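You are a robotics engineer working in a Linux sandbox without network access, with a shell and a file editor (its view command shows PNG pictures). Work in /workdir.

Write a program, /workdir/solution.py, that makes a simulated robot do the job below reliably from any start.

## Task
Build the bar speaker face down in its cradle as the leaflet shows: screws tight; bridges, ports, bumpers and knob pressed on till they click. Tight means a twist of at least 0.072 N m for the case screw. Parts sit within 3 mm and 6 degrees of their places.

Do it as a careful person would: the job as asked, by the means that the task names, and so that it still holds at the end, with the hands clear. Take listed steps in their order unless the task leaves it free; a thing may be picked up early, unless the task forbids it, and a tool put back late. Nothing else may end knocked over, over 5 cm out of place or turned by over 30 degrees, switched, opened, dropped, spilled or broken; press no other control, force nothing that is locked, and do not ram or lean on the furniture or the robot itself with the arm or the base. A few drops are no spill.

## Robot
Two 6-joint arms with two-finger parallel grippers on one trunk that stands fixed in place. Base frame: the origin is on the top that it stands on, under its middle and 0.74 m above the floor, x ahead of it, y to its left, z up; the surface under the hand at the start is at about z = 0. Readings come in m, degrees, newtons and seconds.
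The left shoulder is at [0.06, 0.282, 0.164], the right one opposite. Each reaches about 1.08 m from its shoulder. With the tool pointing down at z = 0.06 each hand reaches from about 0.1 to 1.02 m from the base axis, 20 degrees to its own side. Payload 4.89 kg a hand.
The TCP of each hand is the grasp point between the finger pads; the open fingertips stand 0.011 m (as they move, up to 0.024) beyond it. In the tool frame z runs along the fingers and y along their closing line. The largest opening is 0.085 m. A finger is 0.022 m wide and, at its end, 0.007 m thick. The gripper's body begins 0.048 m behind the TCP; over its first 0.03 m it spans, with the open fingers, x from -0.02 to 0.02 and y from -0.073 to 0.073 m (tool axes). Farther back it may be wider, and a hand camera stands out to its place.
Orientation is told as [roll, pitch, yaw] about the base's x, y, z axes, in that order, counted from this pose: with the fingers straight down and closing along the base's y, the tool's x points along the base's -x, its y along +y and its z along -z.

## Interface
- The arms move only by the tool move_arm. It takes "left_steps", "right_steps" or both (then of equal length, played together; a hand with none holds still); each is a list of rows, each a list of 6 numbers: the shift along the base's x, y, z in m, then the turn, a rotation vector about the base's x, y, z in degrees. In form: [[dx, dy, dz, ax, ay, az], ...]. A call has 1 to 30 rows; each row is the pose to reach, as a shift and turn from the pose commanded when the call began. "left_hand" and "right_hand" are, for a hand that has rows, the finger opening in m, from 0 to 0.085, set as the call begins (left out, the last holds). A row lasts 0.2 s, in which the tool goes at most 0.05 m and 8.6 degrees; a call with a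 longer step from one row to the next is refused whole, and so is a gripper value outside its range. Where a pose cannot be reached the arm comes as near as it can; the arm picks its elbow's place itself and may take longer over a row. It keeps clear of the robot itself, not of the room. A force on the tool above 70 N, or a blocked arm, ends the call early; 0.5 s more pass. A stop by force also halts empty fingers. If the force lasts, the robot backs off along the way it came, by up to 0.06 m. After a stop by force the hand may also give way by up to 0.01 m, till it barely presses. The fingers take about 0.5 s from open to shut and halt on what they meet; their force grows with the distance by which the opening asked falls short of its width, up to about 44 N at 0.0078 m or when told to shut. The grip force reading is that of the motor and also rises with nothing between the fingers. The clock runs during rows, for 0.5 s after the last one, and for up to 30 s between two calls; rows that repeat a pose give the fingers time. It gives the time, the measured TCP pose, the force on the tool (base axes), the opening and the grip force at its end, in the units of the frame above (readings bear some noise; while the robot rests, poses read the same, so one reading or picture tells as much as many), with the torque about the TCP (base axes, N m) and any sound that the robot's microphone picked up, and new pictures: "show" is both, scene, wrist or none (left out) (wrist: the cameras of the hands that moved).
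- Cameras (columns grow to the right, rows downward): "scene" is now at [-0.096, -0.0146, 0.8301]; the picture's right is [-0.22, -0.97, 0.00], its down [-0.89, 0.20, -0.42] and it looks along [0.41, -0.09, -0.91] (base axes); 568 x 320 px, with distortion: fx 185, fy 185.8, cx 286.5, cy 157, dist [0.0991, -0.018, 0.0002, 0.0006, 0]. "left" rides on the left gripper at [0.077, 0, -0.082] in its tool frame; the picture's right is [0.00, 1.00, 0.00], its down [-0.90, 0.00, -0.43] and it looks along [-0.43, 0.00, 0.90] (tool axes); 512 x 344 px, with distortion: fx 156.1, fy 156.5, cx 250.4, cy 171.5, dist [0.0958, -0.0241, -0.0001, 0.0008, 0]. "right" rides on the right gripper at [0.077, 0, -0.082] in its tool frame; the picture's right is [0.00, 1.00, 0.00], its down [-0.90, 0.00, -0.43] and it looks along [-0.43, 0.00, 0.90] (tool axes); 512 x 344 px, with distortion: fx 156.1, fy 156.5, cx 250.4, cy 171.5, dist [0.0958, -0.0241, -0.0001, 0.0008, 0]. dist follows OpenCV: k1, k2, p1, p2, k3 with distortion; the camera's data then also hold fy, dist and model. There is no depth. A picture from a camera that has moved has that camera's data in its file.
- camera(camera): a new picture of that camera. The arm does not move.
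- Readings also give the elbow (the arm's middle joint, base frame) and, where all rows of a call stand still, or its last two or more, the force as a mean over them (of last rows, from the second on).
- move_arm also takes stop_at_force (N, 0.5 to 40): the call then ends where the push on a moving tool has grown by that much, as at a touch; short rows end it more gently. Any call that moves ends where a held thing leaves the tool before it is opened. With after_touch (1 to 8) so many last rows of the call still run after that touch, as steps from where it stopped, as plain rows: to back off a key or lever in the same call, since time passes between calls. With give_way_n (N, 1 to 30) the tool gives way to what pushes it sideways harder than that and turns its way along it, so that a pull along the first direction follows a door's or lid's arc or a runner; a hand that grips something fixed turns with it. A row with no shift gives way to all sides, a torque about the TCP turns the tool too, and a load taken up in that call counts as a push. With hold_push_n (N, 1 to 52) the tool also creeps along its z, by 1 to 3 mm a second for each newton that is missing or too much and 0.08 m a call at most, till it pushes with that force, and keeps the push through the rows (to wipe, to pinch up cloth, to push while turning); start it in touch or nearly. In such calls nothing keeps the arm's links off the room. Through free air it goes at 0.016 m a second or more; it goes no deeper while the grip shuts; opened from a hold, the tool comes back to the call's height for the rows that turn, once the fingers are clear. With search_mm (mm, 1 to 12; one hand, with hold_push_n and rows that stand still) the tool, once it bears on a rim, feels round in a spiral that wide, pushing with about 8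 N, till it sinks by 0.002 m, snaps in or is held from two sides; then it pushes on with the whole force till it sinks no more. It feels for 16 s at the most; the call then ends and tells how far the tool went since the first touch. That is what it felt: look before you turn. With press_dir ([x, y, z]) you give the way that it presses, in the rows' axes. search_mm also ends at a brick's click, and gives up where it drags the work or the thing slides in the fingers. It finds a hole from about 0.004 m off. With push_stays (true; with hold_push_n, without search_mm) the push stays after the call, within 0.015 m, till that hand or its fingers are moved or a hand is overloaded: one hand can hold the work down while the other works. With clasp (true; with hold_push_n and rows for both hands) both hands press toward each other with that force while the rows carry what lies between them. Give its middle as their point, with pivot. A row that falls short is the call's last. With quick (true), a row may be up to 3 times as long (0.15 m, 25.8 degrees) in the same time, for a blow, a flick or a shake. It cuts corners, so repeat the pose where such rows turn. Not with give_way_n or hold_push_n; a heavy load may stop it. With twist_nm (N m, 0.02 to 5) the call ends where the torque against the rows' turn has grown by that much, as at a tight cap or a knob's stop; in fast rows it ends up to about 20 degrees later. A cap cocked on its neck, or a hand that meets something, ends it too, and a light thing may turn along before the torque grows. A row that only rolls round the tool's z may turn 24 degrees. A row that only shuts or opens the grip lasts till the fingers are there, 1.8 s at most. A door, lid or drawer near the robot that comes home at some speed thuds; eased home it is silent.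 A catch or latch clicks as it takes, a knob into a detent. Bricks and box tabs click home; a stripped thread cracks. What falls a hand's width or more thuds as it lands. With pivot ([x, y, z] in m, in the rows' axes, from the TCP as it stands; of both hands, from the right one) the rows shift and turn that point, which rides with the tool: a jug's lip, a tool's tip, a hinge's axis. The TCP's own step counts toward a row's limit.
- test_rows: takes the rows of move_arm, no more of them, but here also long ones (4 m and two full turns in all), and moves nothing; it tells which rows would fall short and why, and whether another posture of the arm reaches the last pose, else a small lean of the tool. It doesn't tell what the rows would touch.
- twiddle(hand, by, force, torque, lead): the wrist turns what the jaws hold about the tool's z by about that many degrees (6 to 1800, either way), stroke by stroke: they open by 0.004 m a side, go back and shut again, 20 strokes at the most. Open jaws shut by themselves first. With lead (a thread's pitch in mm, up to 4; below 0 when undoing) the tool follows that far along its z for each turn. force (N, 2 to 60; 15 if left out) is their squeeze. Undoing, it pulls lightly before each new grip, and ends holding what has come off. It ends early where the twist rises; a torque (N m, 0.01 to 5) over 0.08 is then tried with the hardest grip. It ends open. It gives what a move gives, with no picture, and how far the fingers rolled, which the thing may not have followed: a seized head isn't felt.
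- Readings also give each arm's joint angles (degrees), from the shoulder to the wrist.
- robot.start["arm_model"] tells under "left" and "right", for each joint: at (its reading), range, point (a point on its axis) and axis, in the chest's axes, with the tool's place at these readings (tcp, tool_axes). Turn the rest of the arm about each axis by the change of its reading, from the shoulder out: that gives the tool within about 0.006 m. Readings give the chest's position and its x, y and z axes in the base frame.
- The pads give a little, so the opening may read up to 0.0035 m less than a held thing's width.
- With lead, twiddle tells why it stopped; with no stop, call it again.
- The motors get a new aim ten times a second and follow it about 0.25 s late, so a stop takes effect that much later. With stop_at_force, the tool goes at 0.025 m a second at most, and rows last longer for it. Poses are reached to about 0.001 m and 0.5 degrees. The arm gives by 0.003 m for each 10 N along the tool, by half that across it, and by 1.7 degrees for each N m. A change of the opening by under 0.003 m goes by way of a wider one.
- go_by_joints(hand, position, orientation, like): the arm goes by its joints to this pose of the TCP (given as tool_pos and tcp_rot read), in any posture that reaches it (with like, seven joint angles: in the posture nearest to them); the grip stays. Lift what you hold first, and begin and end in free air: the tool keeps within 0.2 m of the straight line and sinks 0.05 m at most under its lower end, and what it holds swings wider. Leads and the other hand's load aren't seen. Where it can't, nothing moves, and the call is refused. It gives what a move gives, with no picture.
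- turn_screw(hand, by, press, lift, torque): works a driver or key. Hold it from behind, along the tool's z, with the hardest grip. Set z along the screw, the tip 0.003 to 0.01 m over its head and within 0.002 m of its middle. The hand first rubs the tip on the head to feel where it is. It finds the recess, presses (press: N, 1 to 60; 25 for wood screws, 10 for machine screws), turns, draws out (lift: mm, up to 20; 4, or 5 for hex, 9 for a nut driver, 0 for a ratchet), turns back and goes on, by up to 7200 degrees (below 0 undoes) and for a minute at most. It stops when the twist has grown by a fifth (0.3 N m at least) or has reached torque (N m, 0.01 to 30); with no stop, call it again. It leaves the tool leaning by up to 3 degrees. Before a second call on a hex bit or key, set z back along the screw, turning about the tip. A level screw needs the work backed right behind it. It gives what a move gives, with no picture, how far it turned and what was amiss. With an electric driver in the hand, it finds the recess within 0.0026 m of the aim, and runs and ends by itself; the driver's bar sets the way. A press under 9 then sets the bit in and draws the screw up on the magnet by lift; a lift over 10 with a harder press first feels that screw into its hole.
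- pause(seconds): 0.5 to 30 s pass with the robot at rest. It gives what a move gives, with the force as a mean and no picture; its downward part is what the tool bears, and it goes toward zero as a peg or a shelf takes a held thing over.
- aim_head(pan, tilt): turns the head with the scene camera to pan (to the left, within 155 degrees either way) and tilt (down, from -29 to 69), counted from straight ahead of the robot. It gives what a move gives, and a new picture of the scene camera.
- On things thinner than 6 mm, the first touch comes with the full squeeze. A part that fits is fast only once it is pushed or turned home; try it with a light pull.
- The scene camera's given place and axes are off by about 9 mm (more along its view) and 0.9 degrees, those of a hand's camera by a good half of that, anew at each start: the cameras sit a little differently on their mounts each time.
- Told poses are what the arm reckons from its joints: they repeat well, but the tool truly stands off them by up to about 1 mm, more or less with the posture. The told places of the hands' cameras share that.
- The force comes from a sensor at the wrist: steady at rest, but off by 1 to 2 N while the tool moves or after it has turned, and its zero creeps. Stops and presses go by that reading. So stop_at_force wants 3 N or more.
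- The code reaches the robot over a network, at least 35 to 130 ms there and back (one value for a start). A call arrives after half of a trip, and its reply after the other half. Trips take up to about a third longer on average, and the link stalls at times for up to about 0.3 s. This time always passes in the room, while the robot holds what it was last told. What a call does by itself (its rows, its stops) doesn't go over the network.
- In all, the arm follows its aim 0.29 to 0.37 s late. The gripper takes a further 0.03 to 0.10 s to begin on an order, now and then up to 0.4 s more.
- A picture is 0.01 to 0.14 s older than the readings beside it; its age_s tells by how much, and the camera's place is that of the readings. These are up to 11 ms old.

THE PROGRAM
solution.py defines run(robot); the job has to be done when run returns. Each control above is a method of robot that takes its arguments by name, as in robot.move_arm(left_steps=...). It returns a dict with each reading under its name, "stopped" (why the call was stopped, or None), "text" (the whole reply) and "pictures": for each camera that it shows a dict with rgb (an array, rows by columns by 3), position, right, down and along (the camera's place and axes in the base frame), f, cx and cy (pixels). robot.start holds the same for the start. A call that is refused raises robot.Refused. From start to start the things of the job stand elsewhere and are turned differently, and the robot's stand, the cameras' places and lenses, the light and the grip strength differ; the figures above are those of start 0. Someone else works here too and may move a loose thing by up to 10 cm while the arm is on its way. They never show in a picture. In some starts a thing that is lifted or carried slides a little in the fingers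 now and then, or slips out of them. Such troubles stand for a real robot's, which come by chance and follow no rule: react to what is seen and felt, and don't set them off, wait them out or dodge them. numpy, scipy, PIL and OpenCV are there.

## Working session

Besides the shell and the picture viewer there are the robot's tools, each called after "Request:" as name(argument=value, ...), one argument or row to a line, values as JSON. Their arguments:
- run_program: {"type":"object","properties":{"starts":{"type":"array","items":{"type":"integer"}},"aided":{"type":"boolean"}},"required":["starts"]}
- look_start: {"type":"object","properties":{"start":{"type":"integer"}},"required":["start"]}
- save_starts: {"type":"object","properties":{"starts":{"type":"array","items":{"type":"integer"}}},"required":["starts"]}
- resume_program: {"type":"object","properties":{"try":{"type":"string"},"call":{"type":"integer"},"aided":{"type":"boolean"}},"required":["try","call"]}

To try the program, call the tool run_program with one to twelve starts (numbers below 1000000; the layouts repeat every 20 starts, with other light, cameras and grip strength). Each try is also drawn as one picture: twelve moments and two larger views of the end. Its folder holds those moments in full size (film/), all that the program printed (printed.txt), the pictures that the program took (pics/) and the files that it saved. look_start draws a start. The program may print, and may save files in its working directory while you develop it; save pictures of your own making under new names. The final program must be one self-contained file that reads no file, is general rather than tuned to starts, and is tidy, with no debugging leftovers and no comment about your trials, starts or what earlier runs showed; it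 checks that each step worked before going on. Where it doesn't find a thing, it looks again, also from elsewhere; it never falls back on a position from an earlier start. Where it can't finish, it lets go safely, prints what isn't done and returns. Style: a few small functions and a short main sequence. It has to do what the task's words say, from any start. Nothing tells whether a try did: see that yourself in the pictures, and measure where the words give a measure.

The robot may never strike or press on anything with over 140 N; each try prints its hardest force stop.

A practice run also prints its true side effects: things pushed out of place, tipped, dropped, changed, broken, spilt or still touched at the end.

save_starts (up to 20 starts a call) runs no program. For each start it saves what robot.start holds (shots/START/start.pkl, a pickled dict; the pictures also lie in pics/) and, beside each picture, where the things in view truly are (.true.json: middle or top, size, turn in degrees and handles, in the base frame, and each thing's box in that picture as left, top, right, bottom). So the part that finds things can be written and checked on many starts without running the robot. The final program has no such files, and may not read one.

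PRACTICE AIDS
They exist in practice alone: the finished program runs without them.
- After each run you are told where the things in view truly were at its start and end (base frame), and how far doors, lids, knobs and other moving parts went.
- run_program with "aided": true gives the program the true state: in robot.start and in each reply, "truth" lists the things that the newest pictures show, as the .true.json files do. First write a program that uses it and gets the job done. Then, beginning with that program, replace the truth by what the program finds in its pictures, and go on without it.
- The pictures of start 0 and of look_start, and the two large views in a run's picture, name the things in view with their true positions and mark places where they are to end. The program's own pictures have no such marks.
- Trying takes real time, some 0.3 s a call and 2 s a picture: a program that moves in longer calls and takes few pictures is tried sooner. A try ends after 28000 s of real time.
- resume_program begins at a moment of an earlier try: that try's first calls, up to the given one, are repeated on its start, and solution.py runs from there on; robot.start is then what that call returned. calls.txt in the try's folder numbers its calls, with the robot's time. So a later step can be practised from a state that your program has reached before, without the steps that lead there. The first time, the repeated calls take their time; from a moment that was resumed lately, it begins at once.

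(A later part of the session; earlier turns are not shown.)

```bash
cd /workdir && ls && wc -l src/* && cat build.sh && cat dev/e12.py && cat src/10_geometry.py src/20_kinds.py src/30_view.py
```

```text
build.sh
dev
pics
runs
shots
solution.py
src
start0
tools
v
  179 src/10_geometry.py
  119 src/20_kinds.py
  182 src/30_view.py
  171 src/35_find.py
  148 src/40_arm.py
   56 src/50_bench.py
  154 src/60_worker.py
  156 src/70_handling.py
  172 src/80_build.py
   39 src/90_main.py
 1376 total
#!/bin/bash
# build.sh dev/eX.py : development build;  build.sh : final build
cd /workdir
if [ -n "$1" ]; then cat src/[1-9]*.py dev/hook.py $1 > solution.py; else cat src/[1-9]*.py | grep -v '^ *log(' > solution.py; fi
python -c "import solution"; wc -l solution.py
_run = run
def run(robot):
    try: _run(Spy(robot))
    except Exception: log('CRASH', traceback.format_exc()); print('CRASH')
"""Builds the bar speaker in its cradle, in the order of the leaflet.

Lengths are in mm, angles in degrees, and poses are 4 x 4 matrices in the base frame.
"""
import itertools
import re
from collections import namedtuple
from dataclasses import dataclass
from functools import cached_property

import cv2
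import numpy as np
from scipy.ndimage import gaussian_filter1d
from scipy.spatial.distance import cdist
from scipy.spatial.transform import Rotation

cv2.setNumThreads(1)


class Trouble(Exception):
    """A step did not work out."""


# ---------------------------------------------------------------- geometry

def frame(x=0.0, y=0.0, z=0.0, roll=0.0, pitch=0.0, yaw=0.0):
    pose = np.eye(4)
    pose[:3, :3] = Rotation.from_euler("xyz", [roll, pitch, yaw], degrees=True).as_matrix()
    pose[:3, 3] = x, y, z
    return pose


def angles(pose):
    """Roll, pitch and yaw."""
    return np.degrees([np.arctan2(pose[2, 1], pose[2, 2]), -np.arcsin(np.clip(pose[2, 0], -1, 1)),
                       np.arctan2(pose[1, 0], pose[0, 0])])


def tilt(pose):
    return np.degrees(np.arccos(np.clip(pose[2, 2], -1, 1)))


def wrap(angle, period=360):
    return (angle + period / 2) % period - period / 2


def raised(pose, height):
    return frame(z=height) @ pose


def at_height(pose, z):
    return raised(pose, z - pose[2, 3])


def turned(pose, yaw):
    """Turned about the upright through its origin."""
    return frame(*pose[:3, 3], yaw=yaw) @ frame(*-pose[:3, 3]) @ pose


def apply(pose, points):
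    return np.asarray(points, float) @ pose[:3, :3].T + pose[:3, 3]


def apart(a, b):
    """Level distance between two poses."""
    return np.linalg.norm(a[:2, 3] - b[:2, 3])


def unit(vectors):
    return vectors / (np.linalg.norm(vectors, axis=-1, keepdims=True) + 1e-12)


inverse = np.linalg.inv

# An upright box, or a cylinder of diameter `length` where there is no width.
Solid = namedtuple("Solid", "x y bottom top length width", defaults=[None])


def grown(s, by):
    return Solid(s.x, s.y, s.bottom - by, s.top + by, s.length + 2 * by, s.width and s.width + 2 * by)


def distance(solids, points):
    """Roughly how far the points are from the nearest solid; below zero inside it."""
    nearest = np.full(points.shape[:-1], np.inf)
    for s in solids:
        x, y, z = points[..., 0] - s.x, points[..., 1] - s.y, points[..., 2]
        if s.width is None:
            side = np.hypot(x, y) - s.length / 2
        else:
            side = np.maximum(abs(x) - s.length / 2, abs(y) - s.width / 2)
        nearest = np.minimum(nearest, np.maximum(side, np.maximum(s.bottom - z, z - s.top)))
    return nearest


def balls(points):
    """Balls are rows of x, y, z and radius."""
    return np.c_[points, np.zeros(len(points))]


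def gap_between(a, b):
    """The least gap between two sets of balls."""
    return np.min(cdist(a[:, :3], b[:, :3]) - a[:, 3:] - b[:, 3])


def pierced(solids, points, eye, behind=False):
    """Whether a solid lies on the way from each point to the eye, or also behind the point."""
    rays = eye - points + 1e-9
    hit = np.zeros(len(points), bool)
    for s in solids:
        origins = points - (s.x, s.y, (s.bottom + s.top) / 2)
        half = np.array([s.length, s.width or s.length, s.top - s.bottom]) / 2
        low, high = (-half - origins) / rays, (half - origins) / rays
        enter, leave = np.minimum(low, high).max(1), np.maximum(low, high).min(1)
        if s.width is None:
            square = np.sum(rays[:, :2] ** 2, 1)
            middle = -np.sum(origins[:, :2] * rays[:, :2], 1) / square
            chord = np.sqrt(np.maximum(middle ** 2 - (np.sum(origins[:, :2] ** 2, 1) - half[0] ** 2) / square, 0))
            enter, leave = np.maximum(enter, middle - chord), np.minimum(leave, middle + chord)
        hit |= (leave > enter) & (enter < 1) & (behind | (leave > 0))
    return hit


# Edges are rows of a point and its tangent.

def line(a, b):
    a, b = np.array(a, float), np.array(b, float)
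    count = int(2 * np.sqrt(np.linalg.norm(b - a))) + 1
    return np.c_[a + (np.arange(count)[:, None] + 0.5) / count * (b - a), np.tile(unit(b - a), (count, 1))]


def ring(x, y, z, diameter):
    a = np.linspace(0, 2 * np.pi, int(np.clip(diameter, 10, 24)) * 2, endpoint=False)
    return np.c_[x + diameter / 2 * np.cos(a), y + diameter / 2 * np.sin(a), z + 0 * a, -np.sin(a), np.cos(a), 0 * a]


def corners(x, y, length, width):
    return [(x + i * length / 2, y + j * width / 2) for i, j in ((-1, -1), (1, -1), (1, 1), (-1, 1))]


def rectangle(x, y, z, length, width):
    points = [(*corner, z) for corner in corners(x, y, length, width)]
    return [line(points[i - 1], points[i]) for i in range(4)]


def edges_of(s, eye):
    """The edges of a solid, for a cylinder with the two sides that bound it as the eye sees it."""
    if s.width is None:
        centre = np.array([s.x, s.y])
        toward = eye[:2] - centre
        spread = np.arccos(min(1, s.length / 2 / (np.linalg.norm(toward) + 1e-9)))
        feet = [centre + s.length / 2 * np.array([np.cos(a), np.sin(a)])
                for a in np.arctan2(toward[1], toward[0]) + np.array([-spread, spread])]
        level = [ring(s.x, s.y, z, s.length) for z in (s.bottom, s.top)]
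    else:
        feet = corners(s.x, s.y, s.length, s.width)
        level = rectangle(s.x, s.y, s.bottom, s.length, s.width) + rectangle(s.x, s.y, s.top, s.length, s.width)
    return level + [line((*foot, s.bottom), (*foot, s.top)) for foot in feet]


def skeleton(solids):
    """Points along the edges of the solids."""
    return np.vstack([edge[:, :3] for s in solids for edge in edges_of(s, np.array([1e4, 0, 0]))])


def normals(edges, eye):
    """Across the edges and across the line of sight."""
    return unit(np.cross(edges[:, 3:], eye - edges[:, :3]))


def silhouette(solids, eye):
    """Points on the outline that the eye sees, and their outward normals."""
    edges = np.vstack([edge for s in solids for edge in edges_of(s, eye)])
    edges = edges[abs(np.sum(edges[:, 3:] * unit(eye - edges[:, :3]), 1)) < 0.95]
    points, across = edges[:, :3], normals(edges, eye)
    inner, outer = (pierced(solids, points + side * 0.1 * across, eye, behind=True) for side in (-1, 1))
    return points[inner != outer], (across * np.where(inner, 1, -1)[:, None])[inner != outer]


# ---------------------------------------------------------------- the things
# Each has its origin under its middle and stands as it is built in.

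MAT, GREEN, ORANGE, BLUE, WOOD, DARK, GREY, HIDDEN = range(8)

# Where the fingertips go, the hand's yaw, the width between the pads, and whether the part can be built in from it.
Grip = namedtuple("Grip", "x y tip yaw width final", defaults=[True])


@dataclass(eq=False)
class Kind:
    name: str
    body: list
    outline: list = ()      # solids whose silhouette shows well
    marks: list = ()        # other edges that show well
    vague: list = ()        # solids around whatever spoils those edges
    spots: tuple = ()       # points that differ in colour from a second set; on a green thing they are greener
    colours: tuple = (GREY,)
    shade: float = 0.3      # how much brightness counts against hue at its edges
    period: int = 0         # the turn after which it looks the same; 0 if it is round
    grips: list = ()
    squeeze: float = 7.0    # how much less than its width the fingers are told to open

    @cached_property
    def points(self):
        return skeleton(self.body)


@dataclass(eq=False)
class Thing:
    kind: Kind
    pose: np.ndarray


def gap_to(things, points):
    """How far each of the points is from the nearest of the things."""
    gaps = [distance(t.kind.body, apply(inverse(t.pose), points)) for t in things]
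    return np.min(gaps, 0) if gaps else np.full(np.shape(points)[:-1], np.inf)


def rings(places, z, diameter):
    return [ring(x, y, z, diameter) for x, y in places]


def dots(edges):
    return np.vstack(edges)[:, :3]


def cell_ribs(*rows):
    return dots([line((a, side * y, 6.5), (b, side * y, 6.5))
                 for a, b in ((-51, -47), (-13, -6)) for y in rows for side in (-1, 1)])


DRIVER_PLACES = [(-112, 0), (112, 0)]
SCREW_PLACES = corners(0, 0, 320.8, 70.4)
PORT_PLACES = [(-78, 25), (78, 25)]
BUMPER_PLACES = [(-123, 0), (123, 0)]
KNOB_PLACE = (48, -12)

CRADLE_PLATE = Solid(0, 0, 0, 11.3, 379, 124)
CRADLE_FITTINGS = [Solid(x, y, 11, 35, 44, 15) for x, y in corners(0, 0, 240, 106)] + [
    s for side in (-1, 1) for s in (Solid(178 * side, 0, 11, 35, 15, 44), Solid(202 * side, 0, 0, 9, 26, 28))]
CRADLE = Kind("cradle", [CRADLE_PLATE] + CRADLE_FITTINGS, [CRADLE_PLATE], vague=CRADLE_FITTINGS, period=180)

LEAFLET = Kind("leaflet", [Solid(0, 0.15 * z, z - 11, z + 11, 420, 193 - 0.72 * z) for z in range(0, 265, 22)],
               marks=[line((-210, -96.5, 1), (210, -96.5, 1))] + [line((x, -96, 0), (x, 39, 265)) for x in (-210, 210)],
               period=360)

POSTS = [Solid(x, y, 0, 43, 11) for x, y in SCREW_PLACES] + [Solid(x, 0, 0, 39, 8) for x in (-152, -72, 72, 152)]
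WALLS = [s for side in (-1, 1) for s in (Solid(0, 43.7 * side, 0, 23.4, 340, 2.6), Solid(168.7 * side, 0, 0, 23.4, 2.6, 90))]
HOUSING = Kind("front housing", [Solid(0, 0, 0, 1.2, 340, 90)] + WALLS + POSTS,
               [Solid(0, 0, 0.4, 23.4, 339.7, 90)], rings(DRIVER_PLACES, 1, 47.1),
               vague=[grown(s, 1) for s in POSTS], spots=(cell_ribs(20.4), cell_ribs(12, 28)), period=360,
               grips=[Grip(0, y, 8, yaw, 2.7) for y in (-43.7, 43.7) for yaw in (0, 180)], squeeze=9)

SHELL_BOX, HUMP = Solid(0, 0, 0.4, 22.3, 339.8, 89.7), Solid(-16, 0, 22, 38, 57, 40)
SHELL = Kind("rear shell", [SHELL_BOX, HUMP], [SHELL_BOX],
             rings(PORT_PLACES, 22.1, 18.8) + rings([KNOB_PLACE], 22.1, 10.2) + rings(SCREW_PLACES, 22.1, 5.1),
             vague=[HUMP], spots=(dots(rings(PORT_PLACES, 22, 10)), dots(rings(PORT_PLACES, 22, 30))), period=360,
             grips=[Grip(-5, 0, 24.5, yaw, 40) for yaw in (0, 180)], squeeze=9)

MESH = Kind("mesh disc", [Solid(0, 0, 0, 6, 55)], marks=[ring(0, 0, 6, 55.4)], grips=[Grip(0, 0, 1, 0, 55)], squeeze=5.5)

DRIVER = Kind("driver", [Solid(0, 0, 0, 6, 55), Solid(0, 0, 6, 22, 36), Solid(0, 0, 22, 24, 33.9)],
              marks=[ring(0, 0, 24, 33.9), ring(0, 0, 6, 55)],
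              spots=(dots([ring(0, 0, 18.5, 36.5)]), dots([ring(0, 0, 24, 20)])), grips=[Grip(0, 0, 14, 0, 36)])

BRIDGE = Kind("bridge", [Solid(0, 0, 0, 8, 94, 16)], marks=rectangle(0, 0, 8, 94, 16.1) + rings([(-40, 0), (40, 0)], 8, 5),
              period=180, grips=[Grip(0, 0, 1.2, 0, 16)])

BOARD_FITTINGS = [Solid(-11, 6, 1, 19.5, 18, 20), Solid(10, -12, 1, 14, 14, 14), Solid(10, -12, 14, 48, 6)]
BOARD = Kind("sound board", [Solid(0, 0, 0, 1.6, 48, 58)] + BOARD_FITTINGS,
             marks=rectangle(0, 0, 1.6, 48, 58) + [ring(10, -12, 48, 6)], vague=[grown(s, 1.5) for s in BOARD_FITTINGS[:2]],
             spots=(dots([ring(10, -12, 14, 11)]), dots([ring(-11, 6, 19.5, 10)])), colours=(GREEN,), period=360,
             grips=[Grip(-13, 6, 6, yaw, 20) for yaw in (0, 180)] + [Grip(10, -12, 24, yaw, 6, False) for yaw in range(0, 360, 20)])

CELL = Kind("cell pack", [Solid(0, 0, 0, 19, 65, 37)], [Solid(0, 0, 5, 15.4, 63.4, 36)],
            vague=[Solid(x, y, 0, 19, 8) for x, y in corners(0, 0, 63, 36)], colours=(BLUE,), period=180,
            grips=[Grip(0, 0, 5, 0, 37)])

SCREW = Kind("screw", [Solid(0, 0, 0, 16, 4), Solid(0, 0, 16, 20, 8.6)], marks=[ring(0, 0, 19.8, 8.2)], shade=0.1,
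             grips=[Grip(0, 0, 9, 0, 9)])

BUMPER_BODY = [Solid(0, 0, 0, 6, 18.4), Solid(0, 0, 6, 11, 19.2), Solid(0, 0, 11, 12, 17)]
BUMPER = Kind("bumper", BUMPER_BODY, BUMPER_BODY, colours=(ORANGE,), grips=[Grip(0, 0, 3, 0, 20)])

PORT_BODY = [Solid(0, 0, 0, 14, 17), Solid(0, 0, 14, 22, 26.3)]
PORT = Kind("port", PORT_BODY, PORT_BODY, [ring(0, 0, 22, 13.8)], colours=(DARK, GREY),
            spots=(dots([ring(0, 0, 22, 9)]), dots([ring(0, 0, 22, 20)])), grips=[Grip(0, 0, 15.5, 0, 27)])

KNOB = Kind("knob", [Solid(0, 0, 0, 14, 26), Solid(0, 0, 14, 15, 24.2)], marks=[ring(0, 0, 14.8, 24.2)],
            grips=[Grip(0, 0, 4, 0, 26)])

MAST = [Solid(-5, 0, 0, 85, 96), Solid(-20, 0, 85, 105, 190, 58), Solid(-30, 0, 100, 800, 100, 60)]

HALVES = [HOUSING, SHELL]
SMALL_PARTS = [MESH, DRIVER, BRIDGE, BOARD, CELL, BUMPER, PORT, KNOB]


# ---------------------------------------------------------------- pictures

FINGER = [(0, 6, 8), (6, 11, 11), (11, 38, 14.5)]       # its thickness between two heights above its tip


def fingertip(gap):
    """How far the fingertips stand beyond the TCP."""
    return np.interp(gap, [0, 20, 40, 55, 70, 85], [24.3, 24.3, 22.9, 20.6, 16.8, 11.0])


def gripper_solids(gap):
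    tip = -fingertip(gap)
    solids = [Solid(0, 0, tip + 58, 100, 40, 120 + gap * 0.3)]
    for side in (-1, 1):
        solids += [Solid(0, side * (gap + thick) / 2, tip + low, tip + high, 22, thick) for low, high, thick in FINGER]
        solids += [Solid(0, side * (gap / 2 + 12), tip + 38, tip + 58, 30, 32)]
    return solids


def sample(image, pixels):
    pixels = np.asarray(pixels, np.float32)
    flat = pixels.reshape(len(pixels), -1, 2)
    values = cv2.remap(image, flat, None, cv2.INTER_CUBIC, borderMode=cv2.BORDER_REPLICATE)
    return values.reshape(pixels.shape[:-1] + image.shape[2:])


class View:
    """A picture of a hand camera, with where that camera and its hand were."""

    def __init__(self, picture, mount, hand, gap):
        self.rgb = np.asarray(picture["rgb"], np.float32)
        self.focus = np.array([picture["f"], picture["fy"]])
        self.centre = np.array([picture["cx"], picture["cy"]])
        self.distortion = np.array(picture["dist"], float)
        self.pose, self.hand, self.gap = hand @ mount, hand, gap

    @property
    def eye(self):
        return self.pose[:3, 3]

    def project(self, points):
        local = (points - self.eye) @ self.pose[:3, :3]
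        depth = np.maximum(local[..., 2], 1e-3)
        x, y = local[..., 0] / depth, local[..., 1] / depth
        k1, k2, p1, p2, k3 = self.distortion
        r = np.minimum(x * x + y * y, 3.5)
        gain = 1 + r * (k1 + r * (k2 + r * k3)) + 2 * np.clip(p1 * y + p2 * x, -0.1, 0.1)
        return np.clip(np.stack([x * gain + p2 * r, y * gain + p1 * r], -1) * self.focus + self.centre, -3e3, 3e3)

    def on_level(self, pixels, z):
        """Where the rays of these pixels meet the height z."""
        flat = cv2.undistortPointsIter((np.reshape(pixels, (-1, 1, 2)) - self.centre) / self.focus, np.eye(3),
                                       self.distortion, None, None, (cv2.TERM_CRITERIA_COUNT, 20, 0))[:, 0]
        rays = np.c_[flat, np.ones(len(flat))] @ self.pose[:3, :3].T
        return self.eye + rays * (z - self.eye[2]) / np.minimum(rays[:, 2:], -0.01)

    @cached_property
    def clear(self):
        """The part of the picture that is off its rim and not covered by the gripper."""
        rows, columns = np.indices(self.rgb.shape[:2])
        mask = np.uint8(np.hypot(columns - self.centre[0], rows - self.centre[1]) < 1.62 * self.focus[0])
        for solid in gripper_solids(self.gap):
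            pixels = self.project(apply(self.hand, skeleton([solid])))
            cv2.fillConvexPoly(mask, cv2.convexHull(np.int32(pixels.round())), 0)
        return cv2.erode(mask, np.ones((5, 5)), borderValue=0) > 0

    @cached_property
    def mat_colour(self):
        r, g, b = np.moveaxis(self.rgb[::4, ::4], -1, 0)
        green = self.rgb[::4, ::4][(g > 1.08 * r) & (g > 1.03 * b) & (g > 50)]
        return np.median(green, 0) if len(green) else np.full(3, 128.0)

    @cached_property
    def tones(self):
        """How green, how warm and how light each pixel is, with the mat as the measure."""
        r, g, b = np.moveaxis(cv2.GaussianBlur(self.rgb, (0, 0), 0.9) / self.mat_colour * (135, 165, 140), -1, 0)
        total = r + g + b
        return np.float32([(2 * g - r - b) / (total + 45), (r - b) / (total + 45), total / 440])

    @cached_property
    def colours(self):
        green, warm, light = self.tones
        return np.select([~self.clear, warm < -0.22, (warm > 0.25) & (abs(green + 0.11) < 0.08), warm > 0.09,
                          light < 0.26, green > 0.18, green < 0.07],
                         [HIDDEN, BLUE, ORANGE, WOOD, DARK, GREEN, GREY], MAT).astype(np.uint8)

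    def under(self, image, points):
        """What an image of the picture's size holds at these points."""
        columns, rows = np.clip(self.project(points).round(), 0, np.array(image.shape[1::-1]) - 1).astype(int).T
        return image[rows.T, columns.T]

    def sees(self, points):
        return self.under(self.clear, points)

    def across(self, points, outward):
        """The pixels of edge points, and the directions across the edges in the picture."""
        pixels = self.project(points)
        along = self.project(points + 0.1 * unit(np.cross(self.eye - points, outward))) - pixels
        return pixels, unit(np.c_[-along[:, 1], along[:, 0]])

    def find_edges(self, points, outward, reach, shade=0.3):
        """The clearest edge within reach of each point: its pixel, its normal and its contrast."""
        pixels, normal = self.across(points, outward)
        steps = np.arange(-reach - 2, reach + 2.1, 0.25)
        lines = pixels[:, None] + steps[:, None] * normal[:, None]
        sideways = (normal[:, ::-1] * (0.8, -0.8))[:, None]
        colours = sum(sample(self.rgb, lines + k * sideways) for k in (-1, 0, 1)) / 3
        mat = unit(self.mat_colour)
        colours = 2 * (colours - (1 - shade) * (colours @ mat)[..., None] * mat)
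        slope = 4 * np.linalg.norm(gaussian_filter1d(colours, 2.4, axis=1, order=1), axis=2)[:, 7:-7]
        before, here, after = slope[:, :-2], slope[:, 1:-1], slope[:, 2:]
        peaks = here * ((here >= before) & (here >= after))
        best = np.arange(len(points)), np.argmax(peaks * (1 - 0.6 * (steps[8:-8] / reach) ** 2), 1)
        offset = steps[8:-8][best[1]] + np.clip((before - after)[best] / np.minimum(before - 2 * here + after, -1e-6)[best], -1, 1) / 8
        return pixels + offset[:, None] * normal, normal, peaks[best]


def exposed(kind, pose, points, view):
    """Which of these points of a thing the view shows."""
    eye = apply(inverse(pose), view.eye)
    return view.sees(apply(pose, points)) & ~pierced([grown(s, -0.3) for s in kind.body], points, eye)


def covered(things, points, eye, behind=False):
    """Which points lie behind one of the things."""
    hidden = np.zeros(len(points), bool)
    for thing in things:
        back = inverse(thing.pose)
        hidden |= pierced([grown(s, 1) for s in thing.kind.body], apply(back, points), apply(back, eye), behind)
    return hidden


def seen_edges(kind, pose, view, others=()):
    """Points on the edges of a thing that the view shows, and their normals, in the thing's frame."""
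    eye = apply(inverse(pose), view.eye)
    points, outward = silhouette(kind.outline, eye) if kind.outline else np.empty((2, 0, 3))
    if kind.marks:
        marks = np.vstack(kind.marks)
        marks = marks[exposed(kind, pose, marks[:, :3], view)]
        points, outward = np.vstack([points, marks[:, :3]]), np.vstack([outward, normals(marks, eye)])
    there = apply(pose, points)
    seen = view.sees(there) & ~pierced(kind.vague, points, eye, behind=True) & ~covered(others, there, view.eye)
    return points[seen], outward[seen]


Fit = namedtuple("Fit", "pose values support count")


def fit(kind, place, spread, views, reaches=(5, 3, 1.5), others=()):
    """Lays a thing on the edges in the views. place(values) gives its pose; the values start at 0 +- spread."""
    values, spread = np.zeros(len(spread)), np.array(spread, float)
    for reach in reaches:
        pose, matches = place(values), []
        for view in views:
            points, outward = seen_edges(kind, pose, view, others)
            if len(points):
                matches.append((view, points, *view.find_edges(apply(pose, points), outward @ pose[:3, :3].T, reach, kind.shade)))
        if not matches:
            return Fit(pose, values, 0.0, 0)

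        def misses(trial):
            there = place(trial)
            return np.concatenate([np.sum((view.project(apply(there, points)) - pixels) * normal, 1)
                                   for view, points, pixels, normal, _ in matches])

        contrast = np.concatenate([match[-1] for match in matches])
        trust = contrast ** 2 / (contrast ** 2 + 6 ** 2)
        miss, change = misses(values), np.zeros(len(values))
        slopes = np.array([(misses(values + 0.01 * step) - miss) / 0.01 for step in np.eye(len(values))]).T
        for scale in np.geomspace(reach, reach / 5, 8):
            weighted = slopes.T * trust / (1 + ((miss + slopes @ change) / scale) ** 2)
            change = -np.linalg.solve(weighted @ slopes + np.diag(0.3 / spread ** 2), weighted @ miss + 0.3 * values / spread ** 2)
        values = values + change
    support = np.mean((abs(miss + slopes @ change) < 0.7) * np.clip(contrast / 3 - 0.7, 0, 1))
    return Fit(place(values), values, support, len(miss))


def fit_level(kind, pose, views, reaches=(5, 3, 1.5), others=()):
    """Fits a thing that stands at a known height."""
    return fit(kind, lambda v: frame(v[0], v[1]) @ turned(pose, v[2]), [5, 5, 5], views, reaches, others)
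```

```bash
cd /workdir && cat src/35_find.py src/40_arm.py
```

```text
# ---------------------------------------------------------------- finding things

CELL_SIZE = 4.0
BENCH = np.stack(np.meshgrid(np.arange(-80, 900, CELL_SIZE), np.arange(-900, 900, CELL_SIZE), [0.0], indexing="ij"), -1)[:, :, 0]

Sighting = namedtuple("Sighting", "score kind pose")


def cell_of(pose):
    return tuple(np.clip((pose[:2, 3] - BENCH[0, 0, :2]) // CELL_SIZE, 0, np.array(BENCH.shape[:2]) - 1).astype(int))


def spot_contrast(kind, pose, views):
    """How clearly the spots show that tell this kind, or this end of it, from another."""
    contrasts = []
    for view in views:
        spot, plain = (points[exposed(kind, pose, points, view)] for points in kind.spots)
        if len(spot) > 5 and len(plain) > 5:
            spot, plain = (sample(view.rgb, view.project(apply(pose, points))).mean(0) for points in (spot, plain))
            if GREEN in kind.colours:
                contrasts.append(2 * (spot[1] / spot.sum() - plain[1] / plain.sum()))
            else:
                contrasts.append(np.linalg.norm(3 * (spot - plain) - 2 * np.mean(spot - plain)) / np.linalg.norm(spot + plain))
    return np.mean(contrasts) if contrasts else 0.0


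def best_sighting(guesses, views, reaches=(5, 3, 1.5)):
    """Of the guessed kinds and poses, the one that fits best."""
    best = Sighting(0.0, None, None)
    for kind, pose in guesses:
        found = fit_level(kind, pose, views, reaches)
        bonus = np.clip(5 * spot_contrast(kind, found.pose, views) - 0.4, -0.3, 0.3) if kind.spots else 0
        if found.support > 0.3 and found.support + bonus > best.score:
            best = Sighting(found.support + bonus, kind, found.pose)
    return best


def area_and_middle(pixels):
    moments = cv2.moments(cv2.convexHull(np.float32(pixels)))
    return moments["m00"], np.array([moments["m10"], moments["m01"]]) / max(moments["m00"], 1e-6)


def blobs(view):
    """The pixels of each patch that stands free on the mat."""
    wood = cv2.dilate(cv2.erode(np.uint8(view.colours == WOOD), np.ones((13, 13))), np.ones((17, 17))) > 0
    mask = cv2.morphologyEx(np.uint8((view.colours != MAT) & ~wood), cv2.MORPH_CLOSE, np.ones((3, 3)))
    count, labels, sizes, _ = cv2.connectedComponentsWithStats(cv2.morphologyEx(mask, cv2.MORPH_OPEN, np.ones((3, 3))))
    for label in range(1, count):
        if 25 < sizes[label, cv2.CC_STAT_AREA] < 9000:
            blob = labels == label
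            around = view.colours[(cv2.dilate(np.uint8(blob), np.ones((5, 5))) > 0) & ~blob]
            if np.mean(around == MAT) > 0.6:
                yield np.argwhere(blob)[:, ::-1]


def guesses_for(blob, view):
    """The kinds and poses that would give a patch of this colour and size."""
    area, middle = area_and_middle(blob)
    _, size, yaw = cv2.minAreaRect(np.float32(view.on_level(blob, 4)[:, :2]))
    yaw += 90 * (size[1] > size[0])
    place = view.on_level(middle, 8)[0]
    for kind in SMALL_PARTS:
        if np.isin(view.colours[blob[:, 1], blob[:, 0]], kind.colours).mean() > (0.15 if kind is BOARD else 0.35):
            for turn in range(0, 360, 30) if kind.period == 360 else [0]:
                pose = frame(*place[:2], yaw=yaw + turn)
                expected, expected_middle = area_and_middle(view.project(apply(pose, skeleton(kind.body[:3]))))
                if (0.3 if kind is BOARD else 0.5) < area / expected < 1.7:
                    yield kind, frame(*place - view.on_level(expected_middle, 8)[0]) @ pose


def distinct(sightings):
    """The best of the sightings at each place."""
    things = []
    for _, kind, pose in sorted(sightings, key=lambda s: -s.score):
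        if all(apart(t.pose, pose) > 16 and gap_to([t], apply(pose, (0, 0, 1))) > 3 for t in things):
            things.append(Thing(kind, pose))
    return things


def find_small_parts(views, others):
    sightings = []
    for view in views:
        for blob in blobs(view):
            score, kind, pose = best_sighting(guesses_for(blob, view), [view])
            if score > 0.35 and gap_to(others, apply(pose, (0, 0, 1))) > 3:
                sightings.append(best_sighting([(kind, pose)], nearest_views(views, pose, 3), (3, 1.5)))
    return distinct(s for s in sightings if s.score > 0.4)


def screw_evidence(place, view, others):
    """How much less green than the mat around it the head of a screw at this place looks."""
    head = np.r_[place, 19]
    around = dots([ring(*head, 22)])
    around = around[unit(around - head)[:, :2] @ unit(view.eye[:2] - place) < 0.8]
    around = around[view.sees(around) & ~covered(others, around, view.eye, behind=True)]
    if len(around) < 14 or np.linalg.norm(head - view.eye) > 420 or covered(others, head[None], view.eye, behind=True)[0]:
        return None
    green = view.tones[0]
    return np.percentile(view.under(green, around), 10) - view.under(green, dots([ring(*head, 3)])).min()


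def find_screws(views, others):
    """The standing screws, the clearest first."""
    sightings = []
    for view in views:
        green = cv2.GaussianBlur(view.tones[0], (0, 0), 1)
        dip = cv2.morphologyEx(green, cv2.MORPH_CLOSE, np.ones((15, 15))) - green
        on_mat = cv2.blur(np.float32(view.colours == MAT), (21, 21)) > 0.5
        for pixel in np.argwhere((dip > 0.025) & (green == cv2.erode(green, np.ones((5, 5)))) & on_mat & view.clear):
            place = view.on_level(pixel[::-1], 19)[0, :2]
            near = [t for t in others if gap_to([t], np.r_[place, 10]) < 80]
            if (screw_evidence(place, view, near) or 0) > 0.02:
                evidence = [e for e in (screw_evidence(place, v, near) for v in views) if e is not None]
                if np.median(evidence) > 0.015:
                    sightings.append(Sighting(np.sum(evidence) / (len(evidence) + 1), SCREW, frame(*place)))
    return distinct(sightings)


def chart(views, colours, z=0.0):
    """For each cell of the bench, how many views show one of these colours there, and how many show the cell."""
    seen = np.array([view.under(view.colours, BENCH + (0, 0, z)) for view in views])
    return np.isin(seen, colours).sum(0), (seen != HIDDEN).sum(0)


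def find_rectangles(share, length, width, count=3):
    """Where a rectangle best covers the high cells of a chart, with low cells around it."""
    reach = int(length / 2 / CELL_SIZE) + 8
    offsets = np.moveaxis(np.mgrid[-reach:reach + 1, -reach:reach + 1, :1], 0, -1)[:, :, 0] * CELL_SIZE
    yaws, scores = range(-90, 90, 4), []
    for yaw in yaws:
        outside = distance([Solid(0, 0, -99, 99, length, width)], apply(frame(yaw=-yaw), offsets))
        inner, rim = outside < 0, abs(outside - 6) < 6
        scores.append(cv2.filter2D(np.float32(share), -1, inner / inner.sum() - 0.7 * rim / rim.sum(),
                                   borderType=cv2.BORDER_CONSTANT))
    best, turn = np.max(scores, 0), np.argmax(scores, 0)
    for _ in range(count):
        cell = np.unravel_index(np.argmax(best), best.shape)
        yield frame(*BENCH[cell], yaw=yaws[turn[cell]])
        best[np.linalg.norm(BENCH - BENCH[cell], axis=-1) < 100] = -9


def find_cradle(views):
    wood, seen = chart(views, [WOOD], 11)
    return next(find_rectangles((2 * wood - seen) / np.maximum(seen, 1), 379, 124))


def find_halves(views, kinds, on_mat):
    """The front housing and the rear shell, where they lie on the mat."""
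    grey, seen = chart(views, [DARK, GREY], 14)
    places = list(find_rectangles(np.where(on_mat, (2 * grey - seen) / np.maximum(seen, 1), -1), 340, 90))
    for kind in kinds:
        best = max((best_sighting([(kind, pose), (kind, turned(pose, 180))], nearest_views(views, pose), (9, 6, 3, 1.5))
                    for pose in places), key=lambda s: s.score)
        if best.score > 0.6:
            yield Thing(kind, best.pose)


def find_leaflet(views, on_mat):
    """By its foot, a grey strip in every view."""
    grey, seen = chart(views, [GREY])
    feet = find_rectangles(np.where(on_mat, (2 * grey - seen) / np.maximum(seen, 1), 0), 420, 193, 1)
    poses = [turned(pose, 180 * (pose[0, 1] < 0)) @ frame(y=shift) for pose in feet for shift in (-30, -15, 0, 15)]
    best = best_sighting([(LEAFLET, pose) for pose in poses], views, (9, 6, 3, 1.5))
    return Thing(LEAFLET, best.pose) if best.kind else None


def nearest_views(views, pose, count=5):
    views = [view for view in views if view.sees(pose[:3, 3])]
    return sorted(views, key=lambda view: np.linalg.norm(view.eye - pose[:3, 3]))[:count]


# ---------------------------------------------------------------- arms
# The hand's frame has its origin at the TCP, z up the fingers, y along their closing line and the camera at -x.

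TRAVEL = 125.0          # height of the TCP at which hand and load clear all but the leaflet
HIGH = 330.0            # and at which they clear that too
CAMERA = frame(-77, 0, 82, 154.5, 0, 90)
WRIST = np.array([0.0, 0.0, 242.0])
SHOULDER_OFFSET = 134.0
NEAREST, FARTHEST = 258.0, 880.0    # of the wrist from the arm's own axis
TWIST_LIMIT = 165.0


def hand_solids(gap):
    return gripper_solids(gap) + [Solid(-65, 0, 66, 115, 70, 46)]


HAND_POINTS = skeleton(hand_solids(55) + [Solid(0, 0, 110, 140, 84), Solid(0, 0, 170, 200, 84)])[::3]


class Arm:
    """One arm with its gripper and camera; both arms share one dict of the newest readings."""

    def __init__(self, robot, side, readings):
        self.robot, self.side, self.readings = robot, side, readings
        self.sign = 1 if side == "left" else -1
        self.axis = np.array([60.0, self.sign * 420.0])
        self.hub, self.parked = frame(*self.around(350, 0), 200), frame(*self.around(450, 100), 300, yaw=self.sign * 100)
        self.mount, self.offset = CAMERA, np.zeros(3)
        self.clicks = 0

    def read(self, name):
        return np.array(self.readings[f"{self.side}_{name}"], float)

    @property
    def pose(self):
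        return frame(*self.read("tool_pos") * 1000 + self.offset, *self.read("tcp_rot"))

    @property
    def gap(self):
        return float(self.read("finger_gap")) * 1000

    def around(self, radius, bearing):
        """A place seen from the arm's own axis; the bearing counts from straight ahead outward."""
        return self.axis + radius * np.array([np.cos(np.radians(bearing)), self.sign * np.sin(np.radians(bearing))])

    def span(self, pose):
        return apply(pose, WRIST)[:2] - self.axis

    def heading(self, pose):
        x, y = self.span(pose)
        return np.degrees(np.arctan2(y, x) + self.sign * np.arcsin(min(1, SHOULDER_OFFSET / np.hypot(x, y))))

    def twist(self, pose):
        """About how far the last joint is turned at this pose."""
        return wrap(angles(pose)[2] - self.heading(pose))

    def in_range(self, pose):
        return NEAREST <= np.linalg.norm(self.span(pose)) <= FARTHEST and abs(self.twist(pose)) < TWIST_LIMIT - 10

    def limbs(self, pose):
        """Balls (x, y, z, radius) along each link of the arm, from its foot to its wrist."""
        foot = frame(*self.axis, yaw=self.heading(pose)) @ np.diag([1, -self.sign, 1, 1])
        hand = inverse(foot) @ pose
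        wrist = apply(hand, WRIST)
        x, _, z = wrist - 100 * unit(np.cross((0, 1, 0), hand[:3, 2]))
        reach = np.hypot(x, z - 164)
        rise = np.arctan2(z - 164, x) + np.arccos(min(1, (425 ** 2 + reach ** 2 - 392 ** 2) / (2 * 425 * reach)))
        elbow = [(425 * np.cos(rise), y, 164 + 425 * np.sin(rise)) for y in (138, 7)]
        joints = apply(foot, [(0, 0, 0), (0, 0, 164), (0, 155, 164), *elbow, (x, 0, z), (x, SHOULDER_OFFSET, z), wrist])
        joints = np.c_[joints, (70, 60, 60, 55, 50, 48, 45, 45)]
        return np.linspace(joints[:-1], joints[1:], 9, axis=1)

    def bulk(self, pose):
        """Balls on the hand and the wrist."""
        return np.vstack([balls(apply(pose, HAND_POINTS)), self.limbs(pose)[4, 4:], *self.limbs(pose)[5:]])

    def rows(self, poses):
        now = self.pose
        turns = Rotation.from_matrix([p[:3, :3] @ now[:3, :3].T for p in poses]).as_rotvec(degrees=True)
        for before, turn in zip(turns, turns[1:]):
            if np.linalg.norm(turn - before) > 180:
                turn -= 360 * unit(turn)
        return np.c_[[(p[:3, 3] - now[:3, 3]) / 1000 for p in poses], turns].tolist()

    def play(self, poses, gap=None, **options):
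        """One call of move_arm through these poses."""
        if gap is not None:
            options[f"{self.side}_hand"] = float(np.clip(gap, 0, 85)) / 1000
        reply = self.robot.move_arm(**{f"{self.side}_steps": self.rows(poses)}, **options)
        self.readings.update(reply)
        self.clicks += len(re.findall("snap|click", "".join(re.findall("heard:.*", reply["text"]))))
        return reply

    def way(self, start, end, step=44.0):
        """Poses from start to end that keep off the arm's own axis and within the last joint's range."""
        a, b = (np.r_[p[:3, 3], angles(p)[:2], self.heading(p) + self.twist(p)] for p in (start, end))
        nearest = min(NEAREST + 15, *(np.linalg.norm(self.span(p)) for p in (start, end)))
        turn = np.hypot(np.linalg.norm(b[3:5] - a[3:5]), abs(b[5] - a[5]) + abs(b[3] - a[3]))
        count = int(max(np.linalg.norm(b[:3] - a[:3]) / step, turn / 8.0)) + 1
        while True:
            poses = [frame(*values) for values in np.linspace(a, b, count + 1)]
            for pose in poses:
                span = self.span(pose)
                pose[:2, 3] += unit(span) * max(0, nearest - np.linalg.norm(span))
            if np.linalg.norm(np.diff([p[:3, 3] for p in poses], axis=0), axis=1).max() < 48:
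                return poses[1:]
            count += 1

    def can_follow(self, route, then):
        poses = route[::-(len(route) // (30 - len(then)) + 1)][::-1] + list(then)
        return "fall short" not in self.robot.test_rows(**{f"{self.side}_steps": self.rows(poses)})["text"]

    def follow(self, poses, gap=None, rest=0):
        poses = poses + poses[-1:] * rest
        for first in range(0, len(poses), 30):
            reply = self.play(poses[first:first + 30], gap)
            if reply["stopped"] or "out of reach" in reply["text"]:
                raise Trouble(f"the {self.side} arm stopped: {reply['stopped'] or 'out of reach'}")

    def move(self, pose, gap=None, step=44.0, rest=0):
        self.follow(self.way(self.pose, pose, step), gap, rest)

    def feel_down(self, pose, slowly, step=2.0):
        """Goes down to the pose or until it meets something, the last stretch slowly; tells how far above it ended."""
        for goal, length, force in ((raised(pose, slowly), 4.5, 6), (pose, step, 4)):
            if goal is pose or self.pose[2, 3] > goal[2, 3] + 2:
                stopped = self.play(self.way(self.pose, goal, length)[:30], stop_at_force=force)["stopped"]
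                if stopped and "left the tool" in stopped:
                    raise Trouble(f"a part slipped out of the {self.side} hand")
        return self.pose[2, 3] - pose[2, 3]

    def grip(self, gap):
        self.play([self.pose] * 2, gap)

    def press(self, force, **options):
        """Pushes down where the hand stands."""
        self.play([self.pose] * 4, hold_push_n=force, press_dir=[0, 0, -1], **options)

    def look(self):
        picture = self.robot.camera(camera=self.side)["pictures"][self.side]
        return View(picture, self.mount, self.pose, self.gap)


def camera_at(x, y, z, yaw, pitch=0.0):
    """The hand's pose that puts its camera at this place."""
    return frame(x, y, z, 0, pitch, yaw) @ frame(*-CAMERA[:3, 3])
```

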